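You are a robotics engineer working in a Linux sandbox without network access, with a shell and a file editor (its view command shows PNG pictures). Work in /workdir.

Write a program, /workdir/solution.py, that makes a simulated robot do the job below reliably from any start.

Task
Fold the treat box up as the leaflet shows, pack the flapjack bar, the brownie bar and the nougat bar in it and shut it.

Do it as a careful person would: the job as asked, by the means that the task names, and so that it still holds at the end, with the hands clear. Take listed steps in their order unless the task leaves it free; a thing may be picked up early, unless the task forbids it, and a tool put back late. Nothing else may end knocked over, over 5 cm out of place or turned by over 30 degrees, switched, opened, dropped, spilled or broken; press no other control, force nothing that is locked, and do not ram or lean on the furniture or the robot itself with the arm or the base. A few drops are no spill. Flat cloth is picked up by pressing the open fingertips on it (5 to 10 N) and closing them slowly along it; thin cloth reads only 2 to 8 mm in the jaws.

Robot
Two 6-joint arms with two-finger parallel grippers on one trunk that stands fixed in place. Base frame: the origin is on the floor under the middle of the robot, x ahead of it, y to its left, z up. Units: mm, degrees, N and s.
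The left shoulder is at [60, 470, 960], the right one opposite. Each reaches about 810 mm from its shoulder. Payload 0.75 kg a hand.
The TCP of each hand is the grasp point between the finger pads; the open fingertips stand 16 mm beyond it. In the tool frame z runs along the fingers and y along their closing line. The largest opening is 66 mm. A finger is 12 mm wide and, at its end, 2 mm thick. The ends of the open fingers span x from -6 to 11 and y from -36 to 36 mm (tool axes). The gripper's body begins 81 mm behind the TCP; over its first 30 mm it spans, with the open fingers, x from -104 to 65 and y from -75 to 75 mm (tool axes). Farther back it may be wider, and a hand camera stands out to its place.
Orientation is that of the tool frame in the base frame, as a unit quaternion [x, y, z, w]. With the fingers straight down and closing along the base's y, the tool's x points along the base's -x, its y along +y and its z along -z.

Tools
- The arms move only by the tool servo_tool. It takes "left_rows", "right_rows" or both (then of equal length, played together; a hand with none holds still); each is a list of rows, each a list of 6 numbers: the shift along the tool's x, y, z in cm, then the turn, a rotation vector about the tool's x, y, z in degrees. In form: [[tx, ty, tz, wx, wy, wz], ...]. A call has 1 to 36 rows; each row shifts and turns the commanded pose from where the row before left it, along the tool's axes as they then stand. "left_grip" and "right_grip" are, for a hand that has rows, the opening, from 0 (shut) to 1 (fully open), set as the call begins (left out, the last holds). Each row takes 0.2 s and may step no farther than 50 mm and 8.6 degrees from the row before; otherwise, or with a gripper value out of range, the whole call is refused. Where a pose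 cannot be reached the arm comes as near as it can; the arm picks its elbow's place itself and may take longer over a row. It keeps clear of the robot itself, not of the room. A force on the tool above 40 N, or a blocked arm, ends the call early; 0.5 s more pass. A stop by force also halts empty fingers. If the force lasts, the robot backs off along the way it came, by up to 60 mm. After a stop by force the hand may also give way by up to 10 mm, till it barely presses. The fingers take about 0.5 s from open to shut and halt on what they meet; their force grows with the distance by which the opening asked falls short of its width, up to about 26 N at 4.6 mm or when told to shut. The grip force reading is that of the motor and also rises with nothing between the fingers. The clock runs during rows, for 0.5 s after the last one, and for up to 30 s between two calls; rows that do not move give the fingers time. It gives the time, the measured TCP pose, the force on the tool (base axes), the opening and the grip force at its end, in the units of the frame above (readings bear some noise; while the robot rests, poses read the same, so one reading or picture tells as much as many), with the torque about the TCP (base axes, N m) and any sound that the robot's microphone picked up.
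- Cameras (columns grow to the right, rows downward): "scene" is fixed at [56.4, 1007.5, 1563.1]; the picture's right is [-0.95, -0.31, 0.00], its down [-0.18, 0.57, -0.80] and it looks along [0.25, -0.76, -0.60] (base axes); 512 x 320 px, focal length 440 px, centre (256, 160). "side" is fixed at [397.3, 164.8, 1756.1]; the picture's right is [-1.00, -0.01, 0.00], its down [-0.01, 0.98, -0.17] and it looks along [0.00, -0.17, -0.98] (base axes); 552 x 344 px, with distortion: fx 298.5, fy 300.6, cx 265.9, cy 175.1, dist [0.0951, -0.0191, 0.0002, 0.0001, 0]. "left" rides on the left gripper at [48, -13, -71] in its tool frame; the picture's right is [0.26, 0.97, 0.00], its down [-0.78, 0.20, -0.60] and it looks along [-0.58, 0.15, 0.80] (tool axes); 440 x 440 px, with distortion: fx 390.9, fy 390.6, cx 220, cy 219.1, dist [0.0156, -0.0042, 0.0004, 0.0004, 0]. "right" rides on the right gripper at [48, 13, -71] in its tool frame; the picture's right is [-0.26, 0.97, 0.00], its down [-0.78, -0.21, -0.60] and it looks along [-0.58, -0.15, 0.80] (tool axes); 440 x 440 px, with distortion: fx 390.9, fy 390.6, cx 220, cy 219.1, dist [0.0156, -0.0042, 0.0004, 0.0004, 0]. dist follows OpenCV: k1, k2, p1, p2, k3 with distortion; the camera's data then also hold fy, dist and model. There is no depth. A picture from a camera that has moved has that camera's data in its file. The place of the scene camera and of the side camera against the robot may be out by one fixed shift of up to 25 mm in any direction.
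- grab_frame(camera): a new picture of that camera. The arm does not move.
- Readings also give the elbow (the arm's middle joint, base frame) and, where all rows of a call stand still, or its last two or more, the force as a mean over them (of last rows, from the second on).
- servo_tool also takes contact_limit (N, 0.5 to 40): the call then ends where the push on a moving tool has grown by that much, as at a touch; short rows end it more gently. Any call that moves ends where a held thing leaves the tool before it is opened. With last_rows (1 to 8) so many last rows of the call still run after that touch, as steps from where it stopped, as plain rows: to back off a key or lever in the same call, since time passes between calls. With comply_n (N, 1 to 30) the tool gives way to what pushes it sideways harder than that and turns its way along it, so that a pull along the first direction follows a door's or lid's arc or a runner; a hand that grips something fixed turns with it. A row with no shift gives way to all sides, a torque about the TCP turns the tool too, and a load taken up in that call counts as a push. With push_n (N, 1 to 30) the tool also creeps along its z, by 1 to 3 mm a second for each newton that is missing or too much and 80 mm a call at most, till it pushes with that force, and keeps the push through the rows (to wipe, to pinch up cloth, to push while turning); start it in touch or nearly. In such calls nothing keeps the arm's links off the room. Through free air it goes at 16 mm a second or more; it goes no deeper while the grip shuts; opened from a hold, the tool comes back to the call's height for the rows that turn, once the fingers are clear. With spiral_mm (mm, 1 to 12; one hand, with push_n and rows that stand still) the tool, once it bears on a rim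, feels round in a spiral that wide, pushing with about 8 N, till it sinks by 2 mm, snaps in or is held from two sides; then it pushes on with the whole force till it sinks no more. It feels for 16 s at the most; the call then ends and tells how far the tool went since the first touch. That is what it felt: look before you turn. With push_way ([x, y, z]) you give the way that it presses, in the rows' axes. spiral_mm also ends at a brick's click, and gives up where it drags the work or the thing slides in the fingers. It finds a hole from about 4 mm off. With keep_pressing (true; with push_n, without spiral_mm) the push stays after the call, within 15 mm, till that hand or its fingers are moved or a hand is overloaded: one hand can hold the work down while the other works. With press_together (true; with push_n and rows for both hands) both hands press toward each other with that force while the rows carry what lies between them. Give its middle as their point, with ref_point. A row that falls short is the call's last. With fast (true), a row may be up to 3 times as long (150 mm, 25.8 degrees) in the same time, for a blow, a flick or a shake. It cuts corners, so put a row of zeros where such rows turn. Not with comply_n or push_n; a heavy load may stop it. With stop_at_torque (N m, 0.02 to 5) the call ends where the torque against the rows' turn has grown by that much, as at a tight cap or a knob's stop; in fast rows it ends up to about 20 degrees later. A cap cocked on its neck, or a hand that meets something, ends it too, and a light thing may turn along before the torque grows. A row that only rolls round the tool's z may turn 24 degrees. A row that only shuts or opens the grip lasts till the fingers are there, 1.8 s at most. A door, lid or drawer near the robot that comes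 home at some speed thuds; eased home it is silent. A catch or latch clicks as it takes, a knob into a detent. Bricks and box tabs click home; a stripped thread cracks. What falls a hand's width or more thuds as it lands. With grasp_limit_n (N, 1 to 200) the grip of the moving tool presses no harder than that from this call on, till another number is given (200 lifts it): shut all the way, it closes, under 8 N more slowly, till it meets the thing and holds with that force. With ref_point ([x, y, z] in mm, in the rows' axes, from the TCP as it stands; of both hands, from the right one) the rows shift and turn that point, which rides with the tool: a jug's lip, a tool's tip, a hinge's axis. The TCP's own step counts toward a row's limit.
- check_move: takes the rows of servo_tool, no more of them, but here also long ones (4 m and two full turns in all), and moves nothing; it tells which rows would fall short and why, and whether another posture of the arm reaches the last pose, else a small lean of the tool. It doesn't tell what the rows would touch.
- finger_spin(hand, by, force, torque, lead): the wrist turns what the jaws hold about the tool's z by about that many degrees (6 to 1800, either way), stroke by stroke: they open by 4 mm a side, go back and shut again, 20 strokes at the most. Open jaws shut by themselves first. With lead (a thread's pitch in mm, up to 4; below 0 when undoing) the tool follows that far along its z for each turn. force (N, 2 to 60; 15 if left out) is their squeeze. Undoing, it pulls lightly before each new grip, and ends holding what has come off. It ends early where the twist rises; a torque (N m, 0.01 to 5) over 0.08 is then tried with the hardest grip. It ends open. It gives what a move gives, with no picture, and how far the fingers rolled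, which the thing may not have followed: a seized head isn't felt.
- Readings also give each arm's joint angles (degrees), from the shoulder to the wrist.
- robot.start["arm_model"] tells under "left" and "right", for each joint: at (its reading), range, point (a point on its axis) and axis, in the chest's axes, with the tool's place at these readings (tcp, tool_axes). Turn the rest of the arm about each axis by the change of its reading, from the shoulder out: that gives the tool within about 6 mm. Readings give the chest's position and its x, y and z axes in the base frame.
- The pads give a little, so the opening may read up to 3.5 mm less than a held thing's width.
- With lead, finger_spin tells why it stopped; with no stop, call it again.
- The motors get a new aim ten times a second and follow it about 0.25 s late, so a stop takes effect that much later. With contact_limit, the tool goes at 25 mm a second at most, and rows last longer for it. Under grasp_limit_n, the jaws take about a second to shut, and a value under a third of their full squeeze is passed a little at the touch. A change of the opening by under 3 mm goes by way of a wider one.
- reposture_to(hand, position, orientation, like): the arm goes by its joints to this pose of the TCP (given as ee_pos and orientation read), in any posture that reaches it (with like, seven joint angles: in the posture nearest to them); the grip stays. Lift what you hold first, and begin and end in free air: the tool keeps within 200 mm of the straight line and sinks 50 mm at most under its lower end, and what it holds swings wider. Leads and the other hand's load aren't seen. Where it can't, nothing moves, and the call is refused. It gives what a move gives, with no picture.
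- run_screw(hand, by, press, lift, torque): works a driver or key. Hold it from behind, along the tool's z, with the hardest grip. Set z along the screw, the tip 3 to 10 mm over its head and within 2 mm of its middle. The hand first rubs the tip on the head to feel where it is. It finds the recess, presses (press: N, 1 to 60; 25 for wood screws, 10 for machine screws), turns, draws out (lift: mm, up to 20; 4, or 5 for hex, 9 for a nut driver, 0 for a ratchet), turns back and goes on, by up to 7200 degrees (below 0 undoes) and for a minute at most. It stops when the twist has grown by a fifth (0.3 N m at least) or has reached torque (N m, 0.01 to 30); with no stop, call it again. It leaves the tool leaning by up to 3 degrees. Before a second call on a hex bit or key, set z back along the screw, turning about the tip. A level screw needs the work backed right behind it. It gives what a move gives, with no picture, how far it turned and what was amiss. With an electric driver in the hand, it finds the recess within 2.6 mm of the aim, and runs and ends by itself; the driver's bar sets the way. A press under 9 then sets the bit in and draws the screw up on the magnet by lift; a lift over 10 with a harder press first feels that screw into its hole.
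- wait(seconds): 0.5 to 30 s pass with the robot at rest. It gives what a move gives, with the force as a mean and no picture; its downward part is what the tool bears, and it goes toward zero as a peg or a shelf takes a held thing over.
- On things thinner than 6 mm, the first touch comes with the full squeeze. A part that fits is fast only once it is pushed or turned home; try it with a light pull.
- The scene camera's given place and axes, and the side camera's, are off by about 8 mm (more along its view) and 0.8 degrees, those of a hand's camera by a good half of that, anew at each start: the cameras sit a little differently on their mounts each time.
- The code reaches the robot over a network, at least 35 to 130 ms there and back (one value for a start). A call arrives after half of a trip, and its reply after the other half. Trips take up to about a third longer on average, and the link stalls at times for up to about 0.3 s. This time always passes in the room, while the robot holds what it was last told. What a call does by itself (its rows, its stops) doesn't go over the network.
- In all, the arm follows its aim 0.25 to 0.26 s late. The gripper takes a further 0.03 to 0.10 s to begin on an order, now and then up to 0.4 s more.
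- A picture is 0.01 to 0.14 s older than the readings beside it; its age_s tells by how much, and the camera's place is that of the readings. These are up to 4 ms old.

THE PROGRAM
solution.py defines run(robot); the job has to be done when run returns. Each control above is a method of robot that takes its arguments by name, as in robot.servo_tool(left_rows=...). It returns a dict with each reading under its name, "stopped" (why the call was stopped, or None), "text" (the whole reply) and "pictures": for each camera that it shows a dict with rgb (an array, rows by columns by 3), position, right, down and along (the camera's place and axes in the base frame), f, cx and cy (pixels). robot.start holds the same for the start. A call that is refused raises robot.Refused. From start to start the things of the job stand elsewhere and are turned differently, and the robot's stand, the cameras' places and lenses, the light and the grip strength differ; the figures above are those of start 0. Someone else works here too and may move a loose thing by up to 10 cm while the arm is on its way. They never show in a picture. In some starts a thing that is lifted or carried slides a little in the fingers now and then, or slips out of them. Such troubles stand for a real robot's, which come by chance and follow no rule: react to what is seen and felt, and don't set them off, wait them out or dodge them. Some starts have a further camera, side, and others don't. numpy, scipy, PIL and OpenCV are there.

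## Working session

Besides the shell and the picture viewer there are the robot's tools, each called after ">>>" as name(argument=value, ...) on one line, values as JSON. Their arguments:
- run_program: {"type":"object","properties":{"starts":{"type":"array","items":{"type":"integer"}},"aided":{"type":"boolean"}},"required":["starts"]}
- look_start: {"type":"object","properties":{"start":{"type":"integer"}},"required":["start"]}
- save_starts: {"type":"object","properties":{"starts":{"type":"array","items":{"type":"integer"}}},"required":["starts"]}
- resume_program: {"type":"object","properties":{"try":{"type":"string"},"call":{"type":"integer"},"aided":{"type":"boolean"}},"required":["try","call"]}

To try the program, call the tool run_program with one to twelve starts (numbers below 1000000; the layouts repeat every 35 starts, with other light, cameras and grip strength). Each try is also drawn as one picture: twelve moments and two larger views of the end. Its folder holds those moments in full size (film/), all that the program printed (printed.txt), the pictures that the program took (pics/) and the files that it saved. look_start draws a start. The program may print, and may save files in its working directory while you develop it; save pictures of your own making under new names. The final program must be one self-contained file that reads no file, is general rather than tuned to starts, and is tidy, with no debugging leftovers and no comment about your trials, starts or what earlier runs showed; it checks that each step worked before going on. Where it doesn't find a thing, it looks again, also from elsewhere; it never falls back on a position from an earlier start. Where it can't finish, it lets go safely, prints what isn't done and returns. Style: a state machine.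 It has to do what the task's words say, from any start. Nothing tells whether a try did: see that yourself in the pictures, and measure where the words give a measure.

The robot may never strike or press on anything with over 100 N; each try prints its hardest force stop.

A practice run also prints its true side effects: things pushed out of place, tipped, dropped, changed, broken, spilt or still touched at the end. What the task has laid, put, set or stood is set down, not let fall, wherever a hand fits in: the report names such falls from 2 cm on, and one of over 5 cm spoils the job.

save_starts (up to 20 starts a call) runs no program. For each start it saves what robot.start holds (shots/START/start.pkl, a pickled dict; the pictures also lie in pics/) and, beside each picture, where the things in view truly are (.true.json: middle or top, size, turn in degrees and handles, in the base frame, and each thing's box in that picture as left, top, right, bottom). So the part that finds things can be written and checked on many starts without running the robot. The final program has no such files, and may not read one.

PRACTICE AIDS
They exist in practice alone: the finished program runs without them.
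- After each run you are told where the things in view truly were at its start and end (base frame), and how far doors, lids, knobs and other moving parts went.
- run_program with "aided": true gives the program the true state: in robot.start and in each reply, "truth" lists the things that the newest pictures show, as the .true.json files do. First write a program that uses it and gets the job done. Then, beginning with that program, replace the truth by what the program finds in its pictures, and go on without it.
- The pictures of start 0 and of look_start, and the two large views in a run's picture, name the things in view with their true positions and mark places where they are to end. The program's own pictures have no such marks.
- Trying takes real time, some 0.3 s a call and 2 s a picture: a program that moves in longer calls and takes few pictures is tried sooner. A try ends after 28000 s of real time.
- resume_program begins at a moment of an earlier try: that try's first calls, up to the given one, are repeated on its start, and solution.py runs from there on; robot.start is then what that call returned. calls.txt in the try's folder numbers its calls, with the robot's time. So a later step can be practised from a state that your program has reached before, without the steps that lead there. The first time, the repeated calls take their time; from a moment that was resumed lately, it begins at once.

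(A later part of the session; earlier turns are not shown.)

```bash
cd /workdir && grep "BAR b" runs/087_start148/out.txt | tail -4 | cut -c1-150; for s in 149 150; do echo == $s; sed -n '/pack_bars/,/shut_box/p' runs/087_start$s/out.txt | grep -v "LOOK\|carried\| aim " | cut -c1-118 | head -34; done; grep -h -B1 "force on" runs/087_*/out.txt | cut -c1-130
```

```text
941 BAR b carried [ 526 -182 -164] err [ 119.3 -215.6  -75.4] z 792 tilt 0  e [-1.7 -0.1 -0.8] g 41.5/3 F [ -9 -12   1] [405, 21] 1 
945 BAR b down [409  34 -89] err [ 0.1  4.  -0.3] z 755 tilt 1  e [ 0.1 -3.7 -2.1] g 41.5/3 F [-3 -3  2] [405, 21] 1 
949 BAR b moved [408  29 -89] err [-0.6 -1.2 -0.4] z 753 tilt 0 [0.96, 154.0] [405, 21] 1 
952 BAR b moved [409  28 -89] err [ 0.3 -1.9 -0.4] z 753 tilt 0 [0.98, 37.0] [405, 21] 1 
== 149
## 709 pack_bars t=1490 real 1391
718 BAR f gripped [ 316 -280   64] err [ 1.3 -1.  -0.4] z 750 tilt 0  e [-1.1 -1.3 -1.5] g 40.3/4 F [0 1 5] [406, 4] -
721 BAR f down [348  10  88] err [-1.1 -2.  -0.3] z 757 tilt 6  e [ 0.2 -0.5 -0.1] g 40.3/5 F [1 1 1] [406, 4] -1 
725 BAR f moved [347  12  88] err [-0.8 -0.  -0.3] z 753 tilt 0 [1.0, 201.0] [405, 3] -1 
734 BAR f moved [347  11  89] err [-0.8 -0.7  0.4] z 753 tilt 0 [1.0, 30.0] [405, 3] -1 
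## 734 pack_bars t=1542 real 1426
747 BAR n gripped [ 659 -262  -70] err [-1.3 -1.1  0.8] z 750 tilt 1  e [ 4.   0.4 -0.4] g 37.4/5 F [8 5 3] [405, 3] -
   !! 748 ['stopped in row 3 (right hand): the held thing left the tool; the commanded pose is now the measured one']
749 BAR n down [ 661 -262  -70] err [-10.8  -5.7   0. ] z 749 tilt 0  e [ 4.3  0.7 11.7] g 8.1/0 F [-11  -5  15] [405,
755 BAR n located [ 673 -257  -67] err [ 1.2 -0.6  1.8] z 749 tilt 0 0.69 [405, 3] -1 
755 BAR n moved [ 673 -257  -67] err [ 1.2 -0.6  1.8] z 749 tilt 0 0.69 [405, 3] -1 
765 BAR f moved [348  11  89] err [-0.6 -0.7  0.4] z 753 tilt 0 [1.0, 30.0] [405, 3] -1 
## 765 pack_bars t=1609 real 1466
778 BAR n gripped [ 676 -256  -69] err [  3.3  -1.5 -18.4] z 749 tilt 0  e [ 1.6 -1.4  2.9] g 41.1/3 F [-7 -3  4] [405
778 BAR n down [ 676 -256  -69] err [  3.3  -1.5 -18.4] z 749 tilt 0  e [ 1.6 -1.4  2.9] g 41.1/3 F [-7 -3  4] [405, 3
785 BAR n located [ 668 -257  -55] err [-0.2 -0.6 -6.7] z 749 tilt 0 0.7 [405, 3] -1 
785 BAR n moved [ 668 -257  -55] err [-0.2 -0.6 -6.7] z 749 tilt 0 0.7 [405, 3] -1 
795 BAR f moved [348  11  88] err [-0.6 -0.7 -0.3] z 753 tilt 0 [1.0, 30.0] [405, 3] -1 
## 795 pack_bars t=1672 real 1502
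803 BAR n touched [ 668 -257  -55] err [-0.2 -0.6 -6.7] z 749 tilt 0  e [ 2.  -1.4  2.2] g 20.0/0 F [-7 -1  6] [405, 3
804 BAR n drawn [ 668 -257  -55] err [75.9 24.  -6.7] z 749 tilt 0  e [ 1.1 -0.4  1.9] g 20.0/0 F [ 7  2 -2] [405, 3] 
807 BAR n located [ 593 -282  -47] err [ 1.3 -0.5  0.8] z 749 tilt 0 0.73 [405, 3] -1 
817 BAR f moved [347  11  88] err [-1.3 -0.9 -0.3] z 753 tilt 0 [1.0, 30.0] [405, 3] -1 
## 817 pack_bars t=1736 real 1535
830 BAR n gripped [ 596 -282  -48] err [ 1.2 -1.2  0.1] z 749 tilt 0  e [0.8 2.3 1.2] g 35.1/4 F [-4 -2  3] [405, 3] -
836 BAR n down [467   6  88] err [ 0.  -0.1 -0.3] z 754 tilt 6  e [1.4 1.7 4.2] g 34.8/3 F [0 0 3] [405, 3] -1 
840 BAR n moved [469  15  87] err [1.4 8.9 0. ] z 752 tilt 0 [0.9, 114.0] [406, 3] -1 
849 BAR f moved [348  11  88] err [-0.4 -0.9 -0.3] z 753 tilt 0 [0.99, 30.0] [406, 3] -1 
849 BAR n moved [467   7  89] err [-0.1  0.2  1.8] z 752 tilt 0 [0.77, 18.0] [406, 3] -1 
## 849 pack_bars t=1802 real 1581
861 BAR b gripped [ 458 -239  -14] err [ 1.6  1.  -0.2] z 750 tilt 0  e [-1.8 -0.2 -2.5] g 41.1/4 F [2 0 3] [406, 3] -
867 BAR b down [410   8 -91] err [ 0.9  1.  -0.3] z 759 tilt 0  e [-0.2  0.3  0.7] g 41.1/4 F [ 1 -1  2] [406, 3] -1 
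871 BAR b moved [410   6 -91] err [ 0.9 -0.3 -0.3] z 753 tilt 0 [0.99, 175.0] [406, 3] -1 
881 BAR f moved [348  11  89] err [-0.4 -0.9  0.4] z 753 tilt 0 [1.0, 30.0] [406, 3] -1 
== 150
## 826 pack_bars t=1758 real 1552
839 BAR f gripped [ 433 -238  -38] err [3.6 2.4 0. ] z 750 tilt 0  e [-3.8 -2.1 -3.9] g 41.0/3 F [1 1 3] [405, 20] 0 
844 BAR f down [348  27 -89] err [-2.1  1.7  0.4] z 761 tilt 5  e [ 0.9 -0.7  1.5] g 41.0/4 F [0 1 1] [405, 20] 0 
848 BAR f moved [350  25 -89] err [-0.1 -0.3  0.4] z 753 tilt 0 [1.0, 218.0] [405, 20] 0 
857 BAR f moved [350  25 -89] err [-0.1 -0.5  0.4] z 753 tilt 0 [1.0, 30.0] [405, 20] 0 
## 857 pack_bars t=1820 real 1600
865 BAR n touched [ 673 -126  -72] err [ 4.7 -6.   4.7] z 749 tilt 0  e [-0.8 -1.3  0.7] g 20.2/0 F [-8 -3  5] [405, 2
866 BAR n drawn [ 673 -126  -72] err [15.9 42.9  3.7] z 749 tilt 0  e [-2.7  3.3  0.6] g 20.1/0 F [ 9  5 -3] [405, 20]
869 BAR n located [ 657 -164  -72] err [0.4 5.1 3.7] z 749 tilt 0 0.73 [405, 20] 0 
879 BAR f moved [350  25 -89] err [-0.1 -0.   0.4] z 753 tilt 0 [1.0, 30.0] [405, 20] 0 
## 879 pack_bars t=1883 real 1642
892 BAR n gripped [ 657 -170  -77] err [-2.2  0.1 31. ] z 750 tilt 1  e [ 2.7 -0.4  0.1] g 36.2/5 F [7 2 1] [405, 20] 
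898 BAR n down [ 594 -240 -116] err [-1.1  0.1 32. ] z 751 tilt 6  e [ 0.4 -0.1  1.5] g 36.0/4 F [-8 -2  4] [405, 20] 
902 BAR n moved [ 596 -241 -148] err [ 0.5 -1.2  0.2] z 749 tilt 0 [1.0, 141.0] [405, 20] 0 
912 BAR f moved [349  25 -89] err [-0.8 -0.2  1.1] z 753 tilt 0 [1.0, 30.0] [405, 20] 0 
## 912 pack_bars t=1948 real 1689
925 BAR n gripped [ 595 -241 -148] err [-0.2 -2.2  0.2] z 749 tilt 0  e [0.6 1.5 2.2] g 34.9/3 F [-5 -2  3] [405, 20] 
931 BAR n down [467  28 -89] err [1.  1.9 0.4] z 755 tilt 6  e [-0.7 -1.5  1.6] g 34.9/3 F [0 0 2] [405, 20] 0 
935 BAR n moved [466  32 -91] err [ 1.3  5.9 -1. ] z 752 tilt 0 [0.92, 127.0] [405, 20] 0 
944 BAR f moved [350  25 -89] err [-0.1 -0.2  1.1] z 753 tilt 0 [1.0, 30.0] [405, 20] 0 
944 BAR n moved [466  26 -87] err [ 1.3 -0.1  2.3] z 752 tilt 0 [0.8, 19.0] [405, 20] 0 
## 944 pack_bars t=2010 real 1735
958 BAR b gripped [ 570 -136  -12] err [-1.2 -1.3  0.3] z 750 tilt 0  e [-0.8  0.9 -0.3] g 42.2/3 F [-8 -4  2] [405, 2
964 BAR b down [409  27  90] err [ 1.2 -3.5  0.5] z 755 tilt 0  e [-0.8  0.6 -1. ] g 42.0/3 F [1 0 2] [405, 20] 0 
968 BAR b moved [408  30  89] err [ 0.5 -1.1 -0.1] z 753 tilt 0 [0.98, 170.0] [405, 20] 0 
977 BAR f moved [350  24 -89] err [-0.1 -0.9  1.1] z 753 tilt 0 [1.0, 30.0] [405, 20] 0 
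977 BAR n moved [466  27 -87] err [1.3 1.3 2.3] z 752 tilt 0 [0.83, 20.0] [405, 20] 0 
977 BAR b moved [408  31  90] err [ 0.5 -0.4  0.4] z 753 tilt 0 [0.96, 26.0] [405, 20] 0 
## 977 pack_bars t=2075 real 1788
## 977 shut_box t=2075 real 1788
629 stage 94 lean 36 gap 50 anchor [39.4  0.2  1.5] e [-2.3  0.2 -2.6] g 47.6/0 F [ 6 -1 27] [389, 27] 1 LW=0 RW=100 flap=0
   !! 630 ['stopped in row 2 (left hand): the force on the tool passed its limit at 40 N (the readings are from after the stop); t
--
363 top 150 50 17.6 e [ 0.1 -0.5 -0.1] g 18.6/6 F [-8  5 33] [407, 61] 0 L=148 R=87 LF=-31 LB=-31 RB=-11
   !! 364 ['stopped (left hand): the force on the tool passed its limit at 40 N (the readings are from after the stop); the comman
--
624 stage 88 lean 33 gap 54 anchor [39.6 -1.6  2.6] e [-2.1  1.9 -0.7] g 52.8/0 F [ 5  0 25] [385, 24] 4 LW=1 RW=90 flap=1
   !! 625 ['stopped in row 2 (left hand): the force on the tool passed its limit at 40 N (the readings are from after the stop); t
--
307 stage 94 lean 36 gap 55 anchor [38.3 -0.   3.3] e [0.1 0.4 0.6] g 55.5/0 F [ 4 -2 24] [395, 94] 0 R=90
   !! 308 ['stopped in row 1 (left hand): the force on the tool passed its limit at 40 N (the readings are from after the stop); t
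--
658 stage 94 lean 36 gap 50 anchor [38.3 -3.   2.3] e [-0.6  3.5 -1.1] g 49.8/0 F [ 7 -1 25] [387, 24] 3 LW=1 RW=97 flap=0
   !! 659 ['stopped in row 2 (left hand): the force on the tool passed its limit at 40 N (the readings are from after the stop); t
```

View /workdir/tmp/ends.png

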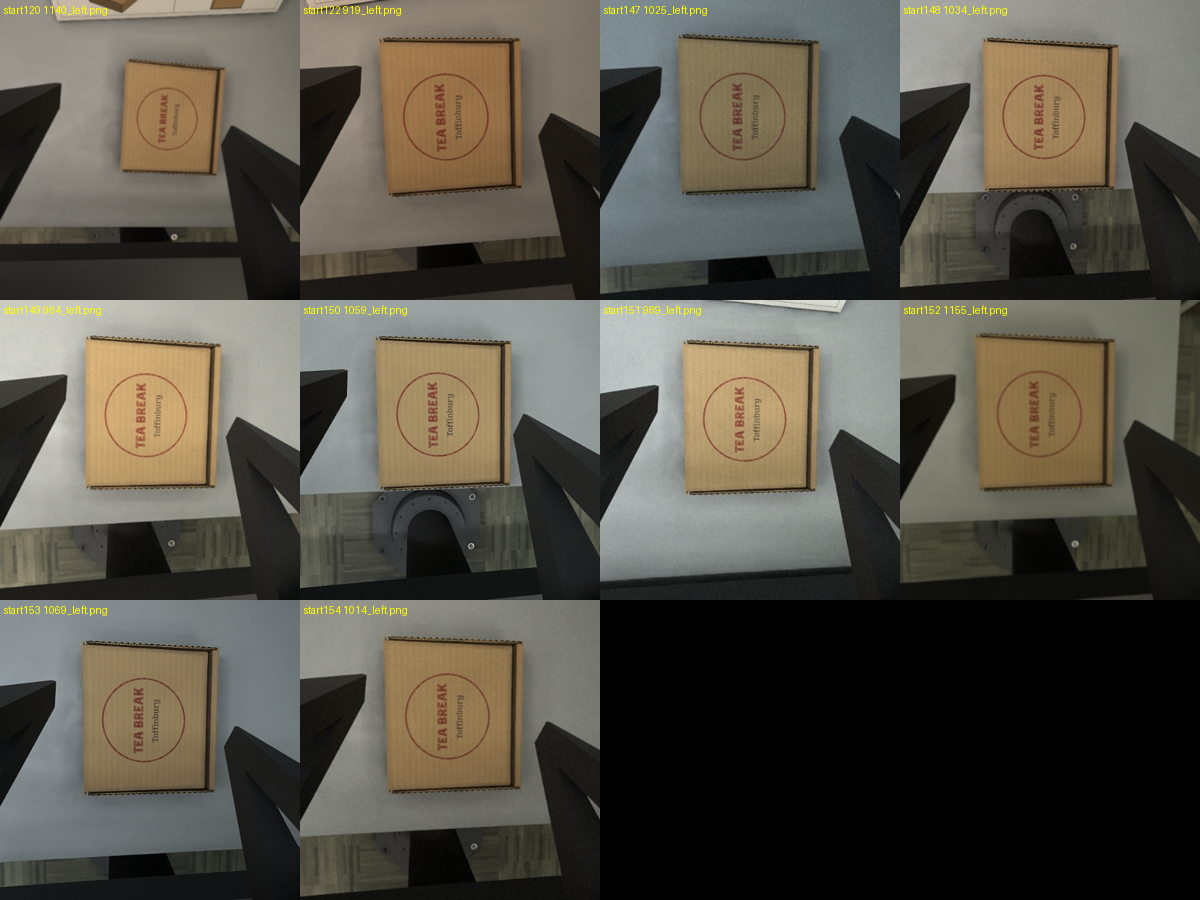

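```bash
cd /workdir && cmp solution.py tmp/built_085.py && sed -n 1,30p solution.py; grep -n -i "print(\|open(\|pickle\|truth\|todo\|debug\|trial\|start [0-9]\|earlier run\|sleep" solution.py | cut -c1-150; grep -n "#" solution.py | grep -v "# ----" | sed 's/.*#/#/' | cut -c1-130; tail -3 runs/086_start137/calls.txt | cut -c1-200; grep -l -i "left the tool" runs/08[56]_*/calls.txt; ls runs/086_start137
```

```text
"""Fold the treat box, pack the three bars in it and shut it.

The job is a state machine (class Job, at the end). It first learns, from views of the flat blank, how
the soft arms and the cameras truly stand. After each piece of work it fits a model of the hinged blank
to new pictures, and goes on only when they show that the work is done.

Units are mm, degrees, N and s. Poses are 4 x 4 matrices, in the base frame unless said otherwise.
"""

from collections import Counter, namedtuple
from itertools import permutations, product

import numpy as np
import cv2
from scipy.ndimage import gaussian_filter1d, map_coordinates, maximum_filter1d
from scipy.spatial import ConvexHull, cKDTree
from scipy.spatial.distance import cdist
from scipy.spatial.transform import Rotation as Rot

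# ---------------------------------------------------------------- geometry

def rot_x(deg):
    c, s = np.cos(np.radians(deg)), np.sin(np.radians(deg))
    return np.array([[1, 0, 0], [0, c, -s], [0, s, c]])


def rot_y(deg):
    c, s = np.cos(np.radians(deg)), np.sin(np.radians(deg))
    return np.array([[c, 0, s], [0, 1, 0], [-s, 0, c]])

583:                print('While getting clear: %s.' % trouble)
1865:                print('In %s: %s.' % (self.state, trouble))
1869:                print('Giving up on %s. Not done: %s.' % (reason, ', '.join(undone).replace('_', ' ')))
# between the fingertips, tool frame
# N m per radian
# N, as read: well short of the robot's stop
# shoulder shift, joint offsets, camera shift, camera turn
# degrees that a joint trails its aim
# degrees per N m of the arm's weight
# Box frame: origin in the middle of the base's card, x toward the right side, y toward the lid.
# x, y and turn
# height of the fingertips on the way from place to place
# points on the leaflet's face
# points over things that are no part of the job
# what an overexposed red would have been
# the fixed cameras whose true places are known
# the lean with one fingertip on the card and the other on the table
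# a panel this steep to the closing line slides along the finger
# Stages of the inner fingertip: mm inward of the front crease, lean, gap, height; then N inward and N down.
# mm of opening under which the two walls lie together
# Stages of a sweep: the back wall's angle, the lid's angle, mm along the lid to the fingertip, the hand's lean.
# mm down the flap to the fingertip that pushes it in
# N of grip that leave no dent
# from a grip to where the hand's camera sees the bar between the fingers
# slants of a grip: its tilt, and its share of the skew that the open jaws allow
# mm by which one fingertip may be higher than the other on a bar
# from the right shoulder to the front crease
# what one stroke can make of a low panel
# at a crease nearer than this, the robot's stand may be in the hand's way
# After none, one, ... full strokes: the angle that will do, and the angle that the next stroke goes to.
# farther on, the ears bend back on the table
# groups of creases that have been worked since the last look
1133 2336.3 s grab_frame
1134 2344.3 s servo_tool
1135 2345.3 s servo_tool
calls.txt
film
film.png
pics
printed.txt
solution.py
```

>>> run_program(starts=[155,156,157,182,183,184,185,186,187,188,189])

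```text
start 155: the program ran to its end; ended at 1833 s after 903 calls; force stops 1, the hardest at 40 N; side effects: none; picture: runs/088_start155/film.png
truly, at the start (base frame, mm): treat box middle [357.0, 87.0, 741.0], turned 21.0 degrees; flapjack bar middle [355.0, -266.0, 750.0], turned -157.0 degrees; treat box inside top [356.0, 89.0, 743.0], turned 21.0 degrees; brownie bar middle [300.0, -151.0, 750.0], turned 106.0 degrees; nougat bar middle [497.0, -241.0, 749.0], turned -110.0 degrees; treat box inner wall middle [416.0, -67.0, 741.0], turned to -0.0 degrees (shut 90.0, open 0.0); treat box left side middle [244.0, 44.0, 741.0], turned to 0.0 degrees (shut 90.0, open 0.0); treat box wall top middle [406.0, -42.0, 741.0], turned to -0.0 degrees (shut 90.0, open 0.0); treat box left front ear middle [285.0, -61.0, 741.0], turned to -0.0 degrees (shut 90.0, open 0.0); treat box front wall middle [397.0, -16.0, 741.0], turned to -0.0 degrees (shut 90.0, open 0.0); treat box left back ear middle [205.0, 147.0, 741.0], turned to 0.0 degrees (shut 90.0, open 0.0); treat box back wall middle [317.0, 190.0, 741.0], turned to -0.0 degrees (shut 90.0, open 0.0); treat box right side middle [470.0, 130.0, 741.0], turned to 0.0 degrees (shut 90.0, open 0.0); treat box right front ear middle [510.0, 25.0, 741.0], turned to -0.0 degrees (shut 90.0, open 0.0); treat box left lid wing middle [175.0, 252.0, 741.0], turned to 0.0 degrees (shut 90.0, open 0.0); treat box right back ear middle [430.0, 233.0, 741.0], turned to 0.0 degrees (shut 90.0, open 0.0)
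truly, at the end (base frame, mm): treat box middle [411.0, 22.0, 741.0], turned 1.0 degrees; flapjack bar middle [354.0, 29.0, 753.0], turned 91.0 degrees; treat box inside top [411.0, 24.0, 743.0], turned 1.0 degrees; brownie bar middle [413.0, 28.0, 753.0], turned 91.0 degrees; nougat bar middle [468.0, 19.0, 752.0], turned -90.0 degrees; thumb screw middle [475.0, 515.0, 763.0], turned 90.0 degrees; thumb screw middle [415.0, 515.0, 763.0], turned 90.0 degrees; parts pad middle [415.0, 590.0, 750.0], turned -90.0 degrees; camera cover middle [443.0, 620.0, 755.0], turned -90.0 degrees; treat box right back ear middle [480.0, 107.0, 766.0], turned to 89.4 degrees (shut 90.0, open 0.0); treat box back wall middle [410.0, 110.0, 766.0], turned to 87.5 degrees (shut 90.0, open 0.0); treat box wall top middle [412.0, -61.0, 789.0], turned to 93.4 degrees (shut 90.0, open 0.0); treat box left back ear middle [340.0, 105.0, 766.0], turned to 89.4 degrees (shut 90.0, open 0.0); treat box right front ear middle [480.0, -60.0, 766.0], turned to 89.6 degrees (shut 90.0, open 0.0); treat box front wall middle [412.0, -65.0, 766.0], turned to 89.4 degrees (shut 90.0, open 0.0); treat box inner wall middle [412.0, -57.0, 766.0], turned to 85.7 degrees (shut 90.0, open 0.0)
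truly, parts that move: treat box inner wall turns from 90 (shut) to 0 (open) degrees: -0 at the start, -0 to 108.9 on the way, 85.7 at the end; treat box left side turns from 90 (shut) to 0 (open) degrees: 0 at the start, 0 to 145.1 on the way, 89.8 at the end; treat box wall top turns from 90 (shut) to 0 (open) degrees: -0 at the start, -0 to 97.6 on the way, 93.4 at the end; treat box left front ear turns from 90 (shut) to 0 (open) degrees: -0 at the start, -24.8 to 147.6 on the way, 89.6 at the end; treat box front wall turns from 90 (shut) to 0 (open) degrees: -0 at the start, -0.1 to 90.6 on the way, 89.4 at the end; treat box left back ear turns from 90 (shut) to 0 (open) degrees: 0 at the start, -24.7 to 150.3 on the way, 89.4 at the end; treat box back wall turns from 90 (shut) to 0 (open) degrees: -0 at the start, -0.4 to 90.5 on the way, 87.5 at the end; treat box right side turns from 90 (shut) to 0 (open) degrees: 0 at the start, 0 to 147.7 on the way, 89.8 at the end

start 156: the program ran to its end; ended at 1928 s after 919 calls; force stops 0; side effects: none; picture: runs/088_start156/film.png
truly, at the start (base frame, mm): treat box middle [397.0, 82.0, 741.0], turned 1.0 degrees; flapjack bar middle [308.0, -290.0, 750.0], turned -77.0 degrees; treat box inside top [397.0, 84.0, 743.0], turned 1.0 degrees; brownie bar middle [475.0, -217.0, 750.0], turned 81.0 degrees; nougat bar middle [589.0, -154.0, 749.0], turned -155.0 degrees; treat box left side middle [276.0, 81.0, 741.0], turned to 0.0 degrees (shut 90.0, open 0.0); treat box inner wall middle [398.0, -83.0, 741.0], turned to 0.0 degrees (shut 90.0, open 0.0); treat box wall top middle [398.0, -56.0, 741.0], turned to -0.0 degrees (shut 90.0, open 0.0); treat box left front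 ear middle [277.0, -31.0, 741.0], turned to -0.0 degrees (shut 90.0, open 0.0); treat box left back ear middle [275.0, 191.0, 741.0], turned to 0.0 degrees (shut 90.0, open 0.0); treat box front wall middle [398.0, -29.0, 741.0], turned to -0.0 degrees (shut 90.0, open 0.0); treat box back wall middle [396.0, 193.0, 741.0], turned to -0.0 degrees (shut 90.0, open 0.0); treat box right front ear middle [518.0, -29.0, 741.0], turned to -0.0 degrees (shut 90.0, open 0.0); treat box left lid wing middle [284.0, 300.0, 741.0], turned to 0.0 degrees (shut 90.0, open 0.0); treat box right side middle [517.0, 83.0, 741.0], turned to 0.0 degrees (shut 90.0, open 0.0); treat box lid middle [395.0, 298.0, 741.0], turned to 0.0 degrees (shut 90.0, open 0.0)
truly, at the end (base frame, mm): treat box middle [401.0, -1.0, 741.0], turned -1.0 degrees; flapjack bar middle [344.0, 7.0, 753.0], turned -91.0 degrees; treat box inside top [401.0, 1.0, 743.0], turned -1.0 degrees; brownie bar middle [403.0, 7.0, 753.0], turned 89.0 degrees; nougat bar middle [461.0, 0.0, 752.0], turned -90.0 degrees; thumb screw middle [465.0, 465.0, 763.0], turned 90.0 degrees; thumb screw middle [525.0, 465.0, 763.0], turned 90.0 degrees; parts pad middle [465.0, 540.0, 750.0], turned -90.0 degrees; camera cover middle [493.0, 570.0, 755.0], turned -90.0 degrees; face plate middle [390.0, 570.0, 761.0], turned -90.0 degrees; box leaflet middle [734.0, 151.0, 873.0], turned -84.0 degrees; treat box wall top middle [399.0, -84.0, 789.0], turned to 93.6 degrees (shut 90.0, open 0.0); treat box right back ear middle [472.0, 81.0, 766.0], turned to 89.4 degrees (shut 90.0, open 0.0); treat box back wall middle [402.0, 87.0, 766.0], turned to 87.5 degrees (shut 90.0, open 0.0); treat box front wall middle [399.0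, -88.0, 766.0], turned to 89.4 degrees (shut 90.0, open 0.0); treat box inner wall middle [399.0, -81.0, 765.0], turned to 85.5 degrees (shut 90.0, open 0.0)
truly, parts that move: treat box left side turns from 90 (shut) to 0 (open) degrees: 0 at the start, 0 to 142.6 on the way, 89.8 at the end; treat box inner wall turns from 90 (shut) to 0 (open) degrees: 0 at the start, -0.1 to 107.2 on the way, 85.5 at the end; treat box wall top turns from 90 (shut) to 0 (open) degrees: -0 at the start, -0 to 98.2 on the way, 93.6 at the end; treat box left front ear turns from 90 (shut) to 0 (open) degrees: -0 at the start, -18.2 to 147.2 on the way, 89.6 at the end; treat box left back ear turns from 90 (shut) to 0 (open) degrees: 0 at the start, -18.1 to 151.5 on the way, 89.4 at the end; treat box front wall turns from 90 (shut) to 0 (open) degrees: -0 at the start, -0 to 90.6 on the way, 89.4 at the end; treat box back wall turns from 90 (shut) to 0 (open) degrees: -0 at the start, -0.3 to 90.5 on the way, 87.5 at the end; treat box right front ear turns from 90 (shut) to 0 (open) degrees: -0 at the start, -27.7 to 152.5 on the way, 89.6 at the end

start 157: the program ran to its end; ended at 1831 s after 862 calls; force stops 0; side effects: none; picture: runs/088_start157/film.png
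truly, at the start (base frame, mm): treat box middle [335.0, 99.0, 742.0], turned 5.0 degrees; flapjack bar middle [346.0, -196.0, 750.0], turned -80.0 degrees; treat box inside top [335.0, 100.0, 743.0], turned 5.0 degrees; brownie bar middle [639.0, -293.0, 750.0], turned 86.0 degrees; nougat bar middle [434.0, -169.0, 749.0], turned 77.0 degrees; treat box front wall middle [344.0, -12.0, 742.0], turned to 0.1 degrees (shut 90.0, open 0.0); treat box right side middle [455.0, 109.0, 742.0], turned to -0.0 degrees (shut 90.0, open 0.0); treat box left side middle [215.0, 89.0, 742.0], turned to 0.0 degrees (shut 90.0, open 0.0); treat box wall top middle [346.0, -39.0, 742.0], turned to 0.0 degrees (shut 90.0, open 0.0); treat box back wall middle [325.0, 209.0, 742.0], turned to 0.5 degrees (shut 90.0, open 0.0); treat box inner wall middle [349.0, -66.0, 742.0], turned to 0.0 degrees (shut 90.0, open 0.0); treat box right front ear middle [464.0, -3.0, 742.0], turned to 0.1 degrees (shut 90.0, open 0.0); treat box left front ear middle [224.0, -23.0, 742.0], turned to 0.2 degrees (shut 90.0, open 0.0); treat box right back ear middle [446.0, 219.0, 742.0], turned to 0.0 degrees (shut 90.0, open 0.0); treat box left back ear middle [205.0, 198.0, 742.0], turned to 0.0 degrees (shut 90.0, open 0.0); treat box lid middle [317.0, 314.0, 744.0], turned to 0.9 degrees (shut 90.0, open 0.0)
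truly, at the end (base frame, mm): treat box middle [388.0, 22.0, 741.0], turned 2.0 degrees; flapjack bar middle [329.0, 29.0, 753.0], turned -89.0 degrees; treat box inside top [388.0, 23.0, 743.0], turned 2.0 degrees; brownie bar middle [391.0, 30.0, 753.0], turned 91.0 degrees; nougat bar middle [447.0, 25.0, 752.0], turned -90.0 degrees; thumb screw middle [475.0, 465.0, 763.0], turned 90.0 degrees; thumb screw middle [415.0, 465.0, 763.0], turned 90.0 degrees; parts pad middle [415.0, 540.0, 750.0], turned -90.0 degrees; camera cover middle [443.0, 570.0, 755.0], turned -90.0 degrees; face plate middle [340.0, 570.0, 761.0], turned -90.0 degrees; treat box right back ear middle [456.0, 107.0, 766.0], turned to 89.4 degrees (shut 90.0, open 0.0); treat box back wall middle [386.0, 109.0, 766.0], turned to 87.5 degrees (shut 90.0, open 0.0); treat box wall top middle [391.0, -62.0, 789.0], turned to 93.5 degrees (shut 90.0, open 0.0); treat box right front ear middle [458.0, -60.0, 766.0], turned to 89.6 degrees (shut 90.0, open 0.0); treat box left back ear middle [316.0, 103.0, 766.0], turned to 89.4 degrees (shut 90.0, open 0.0); treat box front wall middle [391.0, -65.0, 766.0], turned to 89.4 degrees (shut 90.0, open 0.0)
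truly, parts that move: treat box front wall turns from 90 (shut) to 0 (open) degrees: 0.1 at the start, -0.1 to 90.6 on the way, 89.4 at the end; treat box right side turns from 90 (shut) to 0 (open) degrees: -0 at the start, -0 to 147.3 on the way, 89.8 at the end; treat box left side turns from 90 (shut) to 0 (open) degrees: 0 at the start, 0 to 142.6 on the way, 89.8 at the end; treat box wall top turns from 90 (shut) to 0 (open) degrees: 0 at the start, 0 to 97.7 on the way, 93.5 at the end; treat box back wall turns from 90 (shut) to 0 (open) degrees: 0.5 at the start, -0.7 to 90.5 on the way, 87.5 at the end; treat box inner wall turns from 90 (shut) to 0 (open) degrees: 0 at the start, -0.1 to 107.1 on the way, 85.6 at the end; treat box right front ear turns from 90 (shut) to 0 (open) degrees: 0.1 at the start, -30.5 to 150.5 on the way, 89.6 at the end; treat box left front ear turns from 90 (shut) to 0 (open) degrees: 0.2 at the start, -18.1 to 143.1 on the way, 89.6 at the end

start 182: the program ran to its end; ended at 1795 s after 853 calls; force stops 0; side effects: none; picture: runs/088_start182/film.png
truly, at the start (base frame, mm): treat box middle [359.0, 174.0, 741.0], turned 35.0 degrees; flapjack bar middle [288.0, -132.0, 750.0], turned 78.0 degrees; treat box inside top [358.0, 176.0, 743.0], turned 35.0 degrees; brownie bar middle [386.0, -157.0, 750.0], turned 115.0 degrees; nougat bar middle [529.0, -166.0, 749.0], turned -159.0 degrees; treat box left side middle [260.0, 105.0, 741.0], turned to 0.0 degrees (shut 90.0, open 0.0); treat box back wall middle [295.0, 265.0, 741.0], turned to -0.0 degrees (shut 90.0, open 0.0); treat box left front ear middle [324.0, 13.0, 741.0], turned to -0.0 degrees (shut 90.0, open 0.0); treat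 box left back ear middle [197.0, 195.0, 741.0], turned to 0.0 degrees (shut 90.0, open 0.0); treat box front wall middle [422.0, 83.0, 741.0], turned to -0.0 degrees (shut 90.0, open 0.0); treat box right side middle [458.0, 243.0, 741.0], turned to 0.0 degrees (shut 90.0, open 0.0); treat box wall top middle [438.0, 61.0, 741.0], turned to -0.0 degrees (shut 90.0, open 0.0); treat box right back ear middle [394.0, 334.0, 741.0], turned to 0.0 degrees (shut 90.0, open 0.0); treat box lid middle [235.0, 351.0, 741.0], turned to -0.0 degrees (shut 90.0, open 0.0); treat box left lid wing middle [142.0, 291.0, 741.0], turned to 0.0 degrees (shut 90.0, open 0.0); treat box inner wall middle [453.0, 39.0, 741.0], turned to -0.0 degrees (shut 90.0, open 0.0)
truly, at the end (base frame, mm): treat box middle [405.0, 23.0, 741.0], turned 0.0 degrees; flapjack bar middle [346.0, 38.0, 753.0], turned 90.0 degrees; treat box inside top [405.0, 25.0, 743.0], turned 0.0 degrees; brownie bar middle [409.0, 31.0, 753.0], turned 90.0 degrees; nougat bar middle [466.0, 31.0, 752.0], turned -90.0 degrees; thumb screw middle [475.0, 565.0, 763.0], turned 90.0 degrees; thumb screw middle [415.0, 565.0, 763.0], turned 90.0 degrees; box leaflet middle [709.0, 186.0, 873.0], turned -94.0 degrees; treat box right back ear middle [475.0, 107.0, 766.0], turned to 89.4 degrees (shut 90.0, open 0.0); treat box back wall middle [405.0, 111.0, 766.0], turned to 87.5 degrees (shut 90.0, open 0.0); parts pad middle [415.0, 640.0, 750.0], turned -90.0 degrees; treat box left back ear middle [335.0, 107.0, 766.0], turned to 89.4 degrees (shut 90.0, open 0.0); treat box wall top middle [406.0, -60.0, 789.0], turned to 92.7 degrees (shut 90.0, open 0.0); camera cover middle [443.0, 670.0, 755.0], turned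 -90.0 degrees; treat box front wall middle [406.0, -63.0, 766.0], turned to 89.4 degrees (shut 90.0, open 0.0); face plate middle [340.0, 670.0, 761.0], turned -90.0 degrees
truly, parts that move: treat box left side turns from 90 (shut) to 0 (open) degrees: 0 at the start, 0 to 147.5 on the way, 89.7 at the end; treat box back wall turns from 90 (shut) to 0 (open) degrees: -0 at the start, -1.3 to 90.5 on the way, 87.5 at the end; treat box left front ear turns from 90 (shut) to 0 (open) degrees: -0 at the start, -29.3 to 143.9 on the way, 89.6 at the end; treat box left back ear turns from 90 (shut) to 0 (open) degrees: 0 at the start, -29.3 to 151.6 on the way, 89.4 at the end; treat box front wall turns from 90 (shut) to 0 (open) degrees: -0 at the start, -0.1 to 90.7 on the way, 89.4 at the end; treat box right side turns from 90 (shut) to 0 (open) degrees: 0 at the start, 0 to 145.7 on the way, 89.7 at the end; treat box wall top turns from 90 (shut) to 0 (open) degrees: -0 at the start, -0 to 97.8 on the way, 92.7 at the end; treat box right back ear turns from 90 (shut) to 0 (open) degrees: 0 at the start, -26.4 to 151.5 on the way, 89.4 at the end

start 183: the program ran to its end; ended at 1980 s after 953 calls; force stops 0; side effects: none; picture: runs/088_start183/film.png
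truly, at the start (base frame, mm): treat box middle [439.0, 98.0, 741.0], turned 17.0 degrees; flapjack bar middle [375.0, -203.0, 750.0], turned -179.0 degrees; treat box inside top [438.0, 100.0, 743.0], turned 17.0 degrees; brownie bar middle [504.0, -168.0, 750.0], turned -103.0 degrees; nougat bar middle [622.0, -170.0, 749.0], turned 91.0 degrees; treat box left back ear middle [292.0, 169.0, 741.0], turned to 0.0 degrees (shut 90.0, open 0.0); treat box left side middle [323.0, 63.0, 741.0], turned to 0.0 degrees (shut 90.0, open 0.0); treat box back wall middle [407.0, 204.0, 741.0], turned to -0.0 degrees (shut 90.0, open 0.0); treat box left lid wing middle [269.0, 276.0, 741.0], turned to 0.0 degrees (shut 90.0, open 0.0); treat box left front ear middle [356.0, -44.0, 741.0], turned to -0.0 degrees (shut 90.0, open 0.0); treat box lid middle [376.0, 305.0, 741.0], turned to -0.0 degrees (shut 90.0, open 0.0); treat box front wall middle [471.0, -8.0, 741.0], turned to -0.0 degrees (shut 90.0, open 0.0); treat box wall top middle [479.0, -34.0, 741.0], turned to -0.0 degrees (shut 90.0, open 0.0); treat box right back ear middle [522.0, 239.0, 741.0], turned to 0.0 degrees (shut 90.0, open 0.0); treat box right side middle [554.0, 133.0, 741.0], turned to 0.0 degrees (shut 90.0, open 0.0); treat box inner wall middle [487.0, -60.0, 741.0], turned to -0.0 degrees (shut 90.0, open 0.0)
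truly, at the end (base frame, mm): treat box middle [408.0, 19.0, 741.0], turned 1.0 degrees; flapjack bar middle [349.0, 22.0, 753.0], turned 91.0 degrees; treat box inside top [408.0, 21.0, 743.0], turned 1.0 degrees; brownie bar middle [412.0, 24.0, 753.0], turned -90.0 degrees; nougat bar middle [467.0, 24.0, 752.0], turned 91.0 degrees; thumb screw middle [515.0, 515.0, 763.0], turned 90.0 degrees; thumb screw middle [575.0, 515.0, 763.0], turned 90.0 degrees; parts pad middle [515.0, 590.0, 750.0], turned -90.0 degrees; camera cover middle [543.0, 620.0, 755.0], turned -90.0 degrees; treat box right back ear middle [477.0, 104.0, 766.0], turned to 89.4 degrees (shut 90.0, open 0.0); treat box back wall middle [407.0, 107.0, 766.0], turned to 87.5 degrees (shut 90.0, open 0.0); treat box wall top middle [409.0, -64.0, 789.0], turned to 94.3 degrees (shut 90.0, open 0.0); treat box left back ear middle [337.0, 102.0, 766.0], turned to 89.4 degrees (shut 90.0, open 0.0); treat box right front ear middle [477.0, -63.0, 766.0], turned to 89.6 degrees (shut 90.0, open 0.0); treat box front wall middle [409.0, -68.0, 766.0], turned to 89.4 degrees (shut 90.0, open 0.0); treat box inner wall middle [409.0, -60.0, 765.0], turned to 84.8 degrees (shut 90.0, open 0.0)
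truly, parts that move: treat box left back ear turns from 90 (shut) to 0 (open) degrees: 0 at the start, -41.8 to 147.9 on the way, 89.4 at the end; treat box left side turns from 90 (shut) to 0 (open) degrees: 0 at the start, 0 to 150 on the way, 89.7 at the end; treat box back wall turns from 90 (shut) to 0 (open) degrees: -0 at the start, -0.3 to 90.5 on the way, 87.5 at the end; treat box left lid wing turns from 90 (shut) to 0 (open) degrees: 0 at the start, 0 to 169.9 on the way, 94.6 at the end; treat box left front ear turns from 90 (shut) to 0 (open) degrees: -0 at the start, -41.8 to 143.1 on the way, 89.6 at the end; treat box lid turns from 90 (shut) to 0 (open) degrees: -0 at the start, -0.7 to 94.8 on the way, 94.8 at the end; treat box front wall turns from 90 (shut) to 0 (open) degrees: -0 at the start, -0.1 to 90.6 on the way, 89.4 at the end; treat box wall top turns from 90 (shut) to 0 (open) degrees: -0 at the start, -0 to 97.7 on the way, 94.3 at the end

start 184: the program ran to its end; ended at 1863 s after 889 calls; force stops 0; side effects: none; picture: runs/088_start184/film.png
truly, at the start (base frame, mm): treat box middle [406.0, 39.0, 741.0], turned 31.0 degrees; flapjack bar middle [317.0, -278.0, 750.0], turned 64.0 degrees; treat box inside top [405.0, 40.0, 743.0], turned 31.0 degrees; brownie bar middle [458.0, -238.0, 750.0], turned 166.0 degrees; nougat bar middle [658.0, -259.0, 749.0], turned 110.0 degrees; treat box left back ear middle [246.0, 71.0, 741.0], turned to 0.0 degrees (shut 90.0, open 0.0); treat box left side middle [302.0, -24.0, 741.0], turned to 0.0 degrees (shut 90.0, open 0.0); treat box back wall middle [349.0, 134.0, 741.0], turned to -0.0 degrees (shut 90.0, open 0.0); treat box left lid wing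 middle [198.0, 169.0, 741.0], turned to 0.0 degrees (shut 90.0, open 0.0); treat box left front ear middle [361.0, -120.0, 741.0], turned to -0.0 degrees (shut 90.0, open 0.0); treat box lid middle [294.0, 224.0, 741.0], turned to -0.0 degrees (shut 90.0, open 0.0); treat box front wall middle [463.0, -56.0, 741.0], turned to -0.0 degrees (shut 90.0, open 0.0); treat box wall top middle [477.0, -80.0, 741.0], turned to -0.0 degrees (shut 90.0, open 0.0); treat box right back ear middle [452.0, 195.0, 741.0], turned to 0.0 degrees (shut 90.0, open 0.0); treat box inner wall middle [491.0, -103.0, 741.0], turned to -0.0 degrees (shut 90.0, open 0.0); treat box right side middle [509.0, 101.0, 741.0], turned to 0.0 degrees (shut 90.0, open 0.0)
truly, at the end (base frame, mm): treat box middle [405.0, 19.0, 741.0], turned 1.0 degrees; treat box inside top [405.0, 21.0, 743.0], turned 1.0 degrees; brownie bar middle [410.0, 22.0, 753.0], turned 91.0 degrees; nougat bar middle [466.0, 22.0, 752.0], turned -89.0 degrees; thumb screw middle [465.0, 465.0, 763.0], turned 90.0 degrees; thumb screw middle [525.0, 465.0, 763.0], turned 90.0 degrees; parts pad middle [465.0, 540.0, 750.0], turned -90.0 degrees; camera cover middle [493.0, 570.0, 755.0], turned -90.0 degrees; face plate middle [390.0, 570.0, 761.0], turned -90.0 degrees; treat box right back ear middle [474.0, 104.0, 766.0], turned to 89.4 degrees (shut 90.0, open 0.0); treat box back wall middle [404.0, 107.0, 766.0], turned to 87.5 degrees (shut 90.0, open 0.0); treat box wall top middle [407.0, -64.0, 789.0], turned to 93.2 degrees (shut 90.0, open 0.0); treat box left back ear middle [334.0, 102.0, 766.0], turned to 89.4 degrees (shut 90.0, open 0.0); treat box right front ear middle [474.0, -63.0, 766.0], turned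 to 89.6 degrees (shut 90.0, open 0.0); treat box front wall middle [407.0, -67.0, 766.0], turned to 89.4 degrees (shut 90.0, open 0.0); treat box inner wall middle [407.0, -60.0, 766.0], turned to 85.9 degrees (shut 90.0, open 0.0)
truly, parts that move: treat box left back ear turns from 90 (shut) to 0 (open) degrees: 0 at the start, -22.9 to 150.2 on the way, 89.4 at the end; treat box left side turns from 90 (shut) to 0 (open) degrees: 0 at the start, 0 to 144.1 on the way, 89.8 at the end; treat box back wall turns from 90 (shut) to 0 (open) degrees: -0 at the start, -0.2 to 90.5 on the way, 87.5 at the end; treat box left lid wing turns from 90 (shut) to 0 (open) degrees: 0 at the start, 0 to 159.8 on the way, 91.2 at the end; treat box left front ear turns from 90 (shut) to 0 (open) degrees: -0 at the start, -22.9 to 145.1 on the way, 89.6 at the end; treat box lid turns from 90 (shut) to 0 (open) degrees: -0 at the start, -0.6 to 94.9 on the way, 94.8 at the end; treat box front wall turns from 90 (shut) to 0 (open) degrees: -0 at the start, -0.1 to 90.8 on the way, 89.4 at the end; treat box wall top turns from 90 (shut) to 0 (open) degrees: -0 at the start, -0 to 97.7 on the way, 93.2 at the end

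start 185: the program ran to its end; ended at 1943 s after 922 calls; force stops 0; side effects: none; picture: runs/088_start185/film.png
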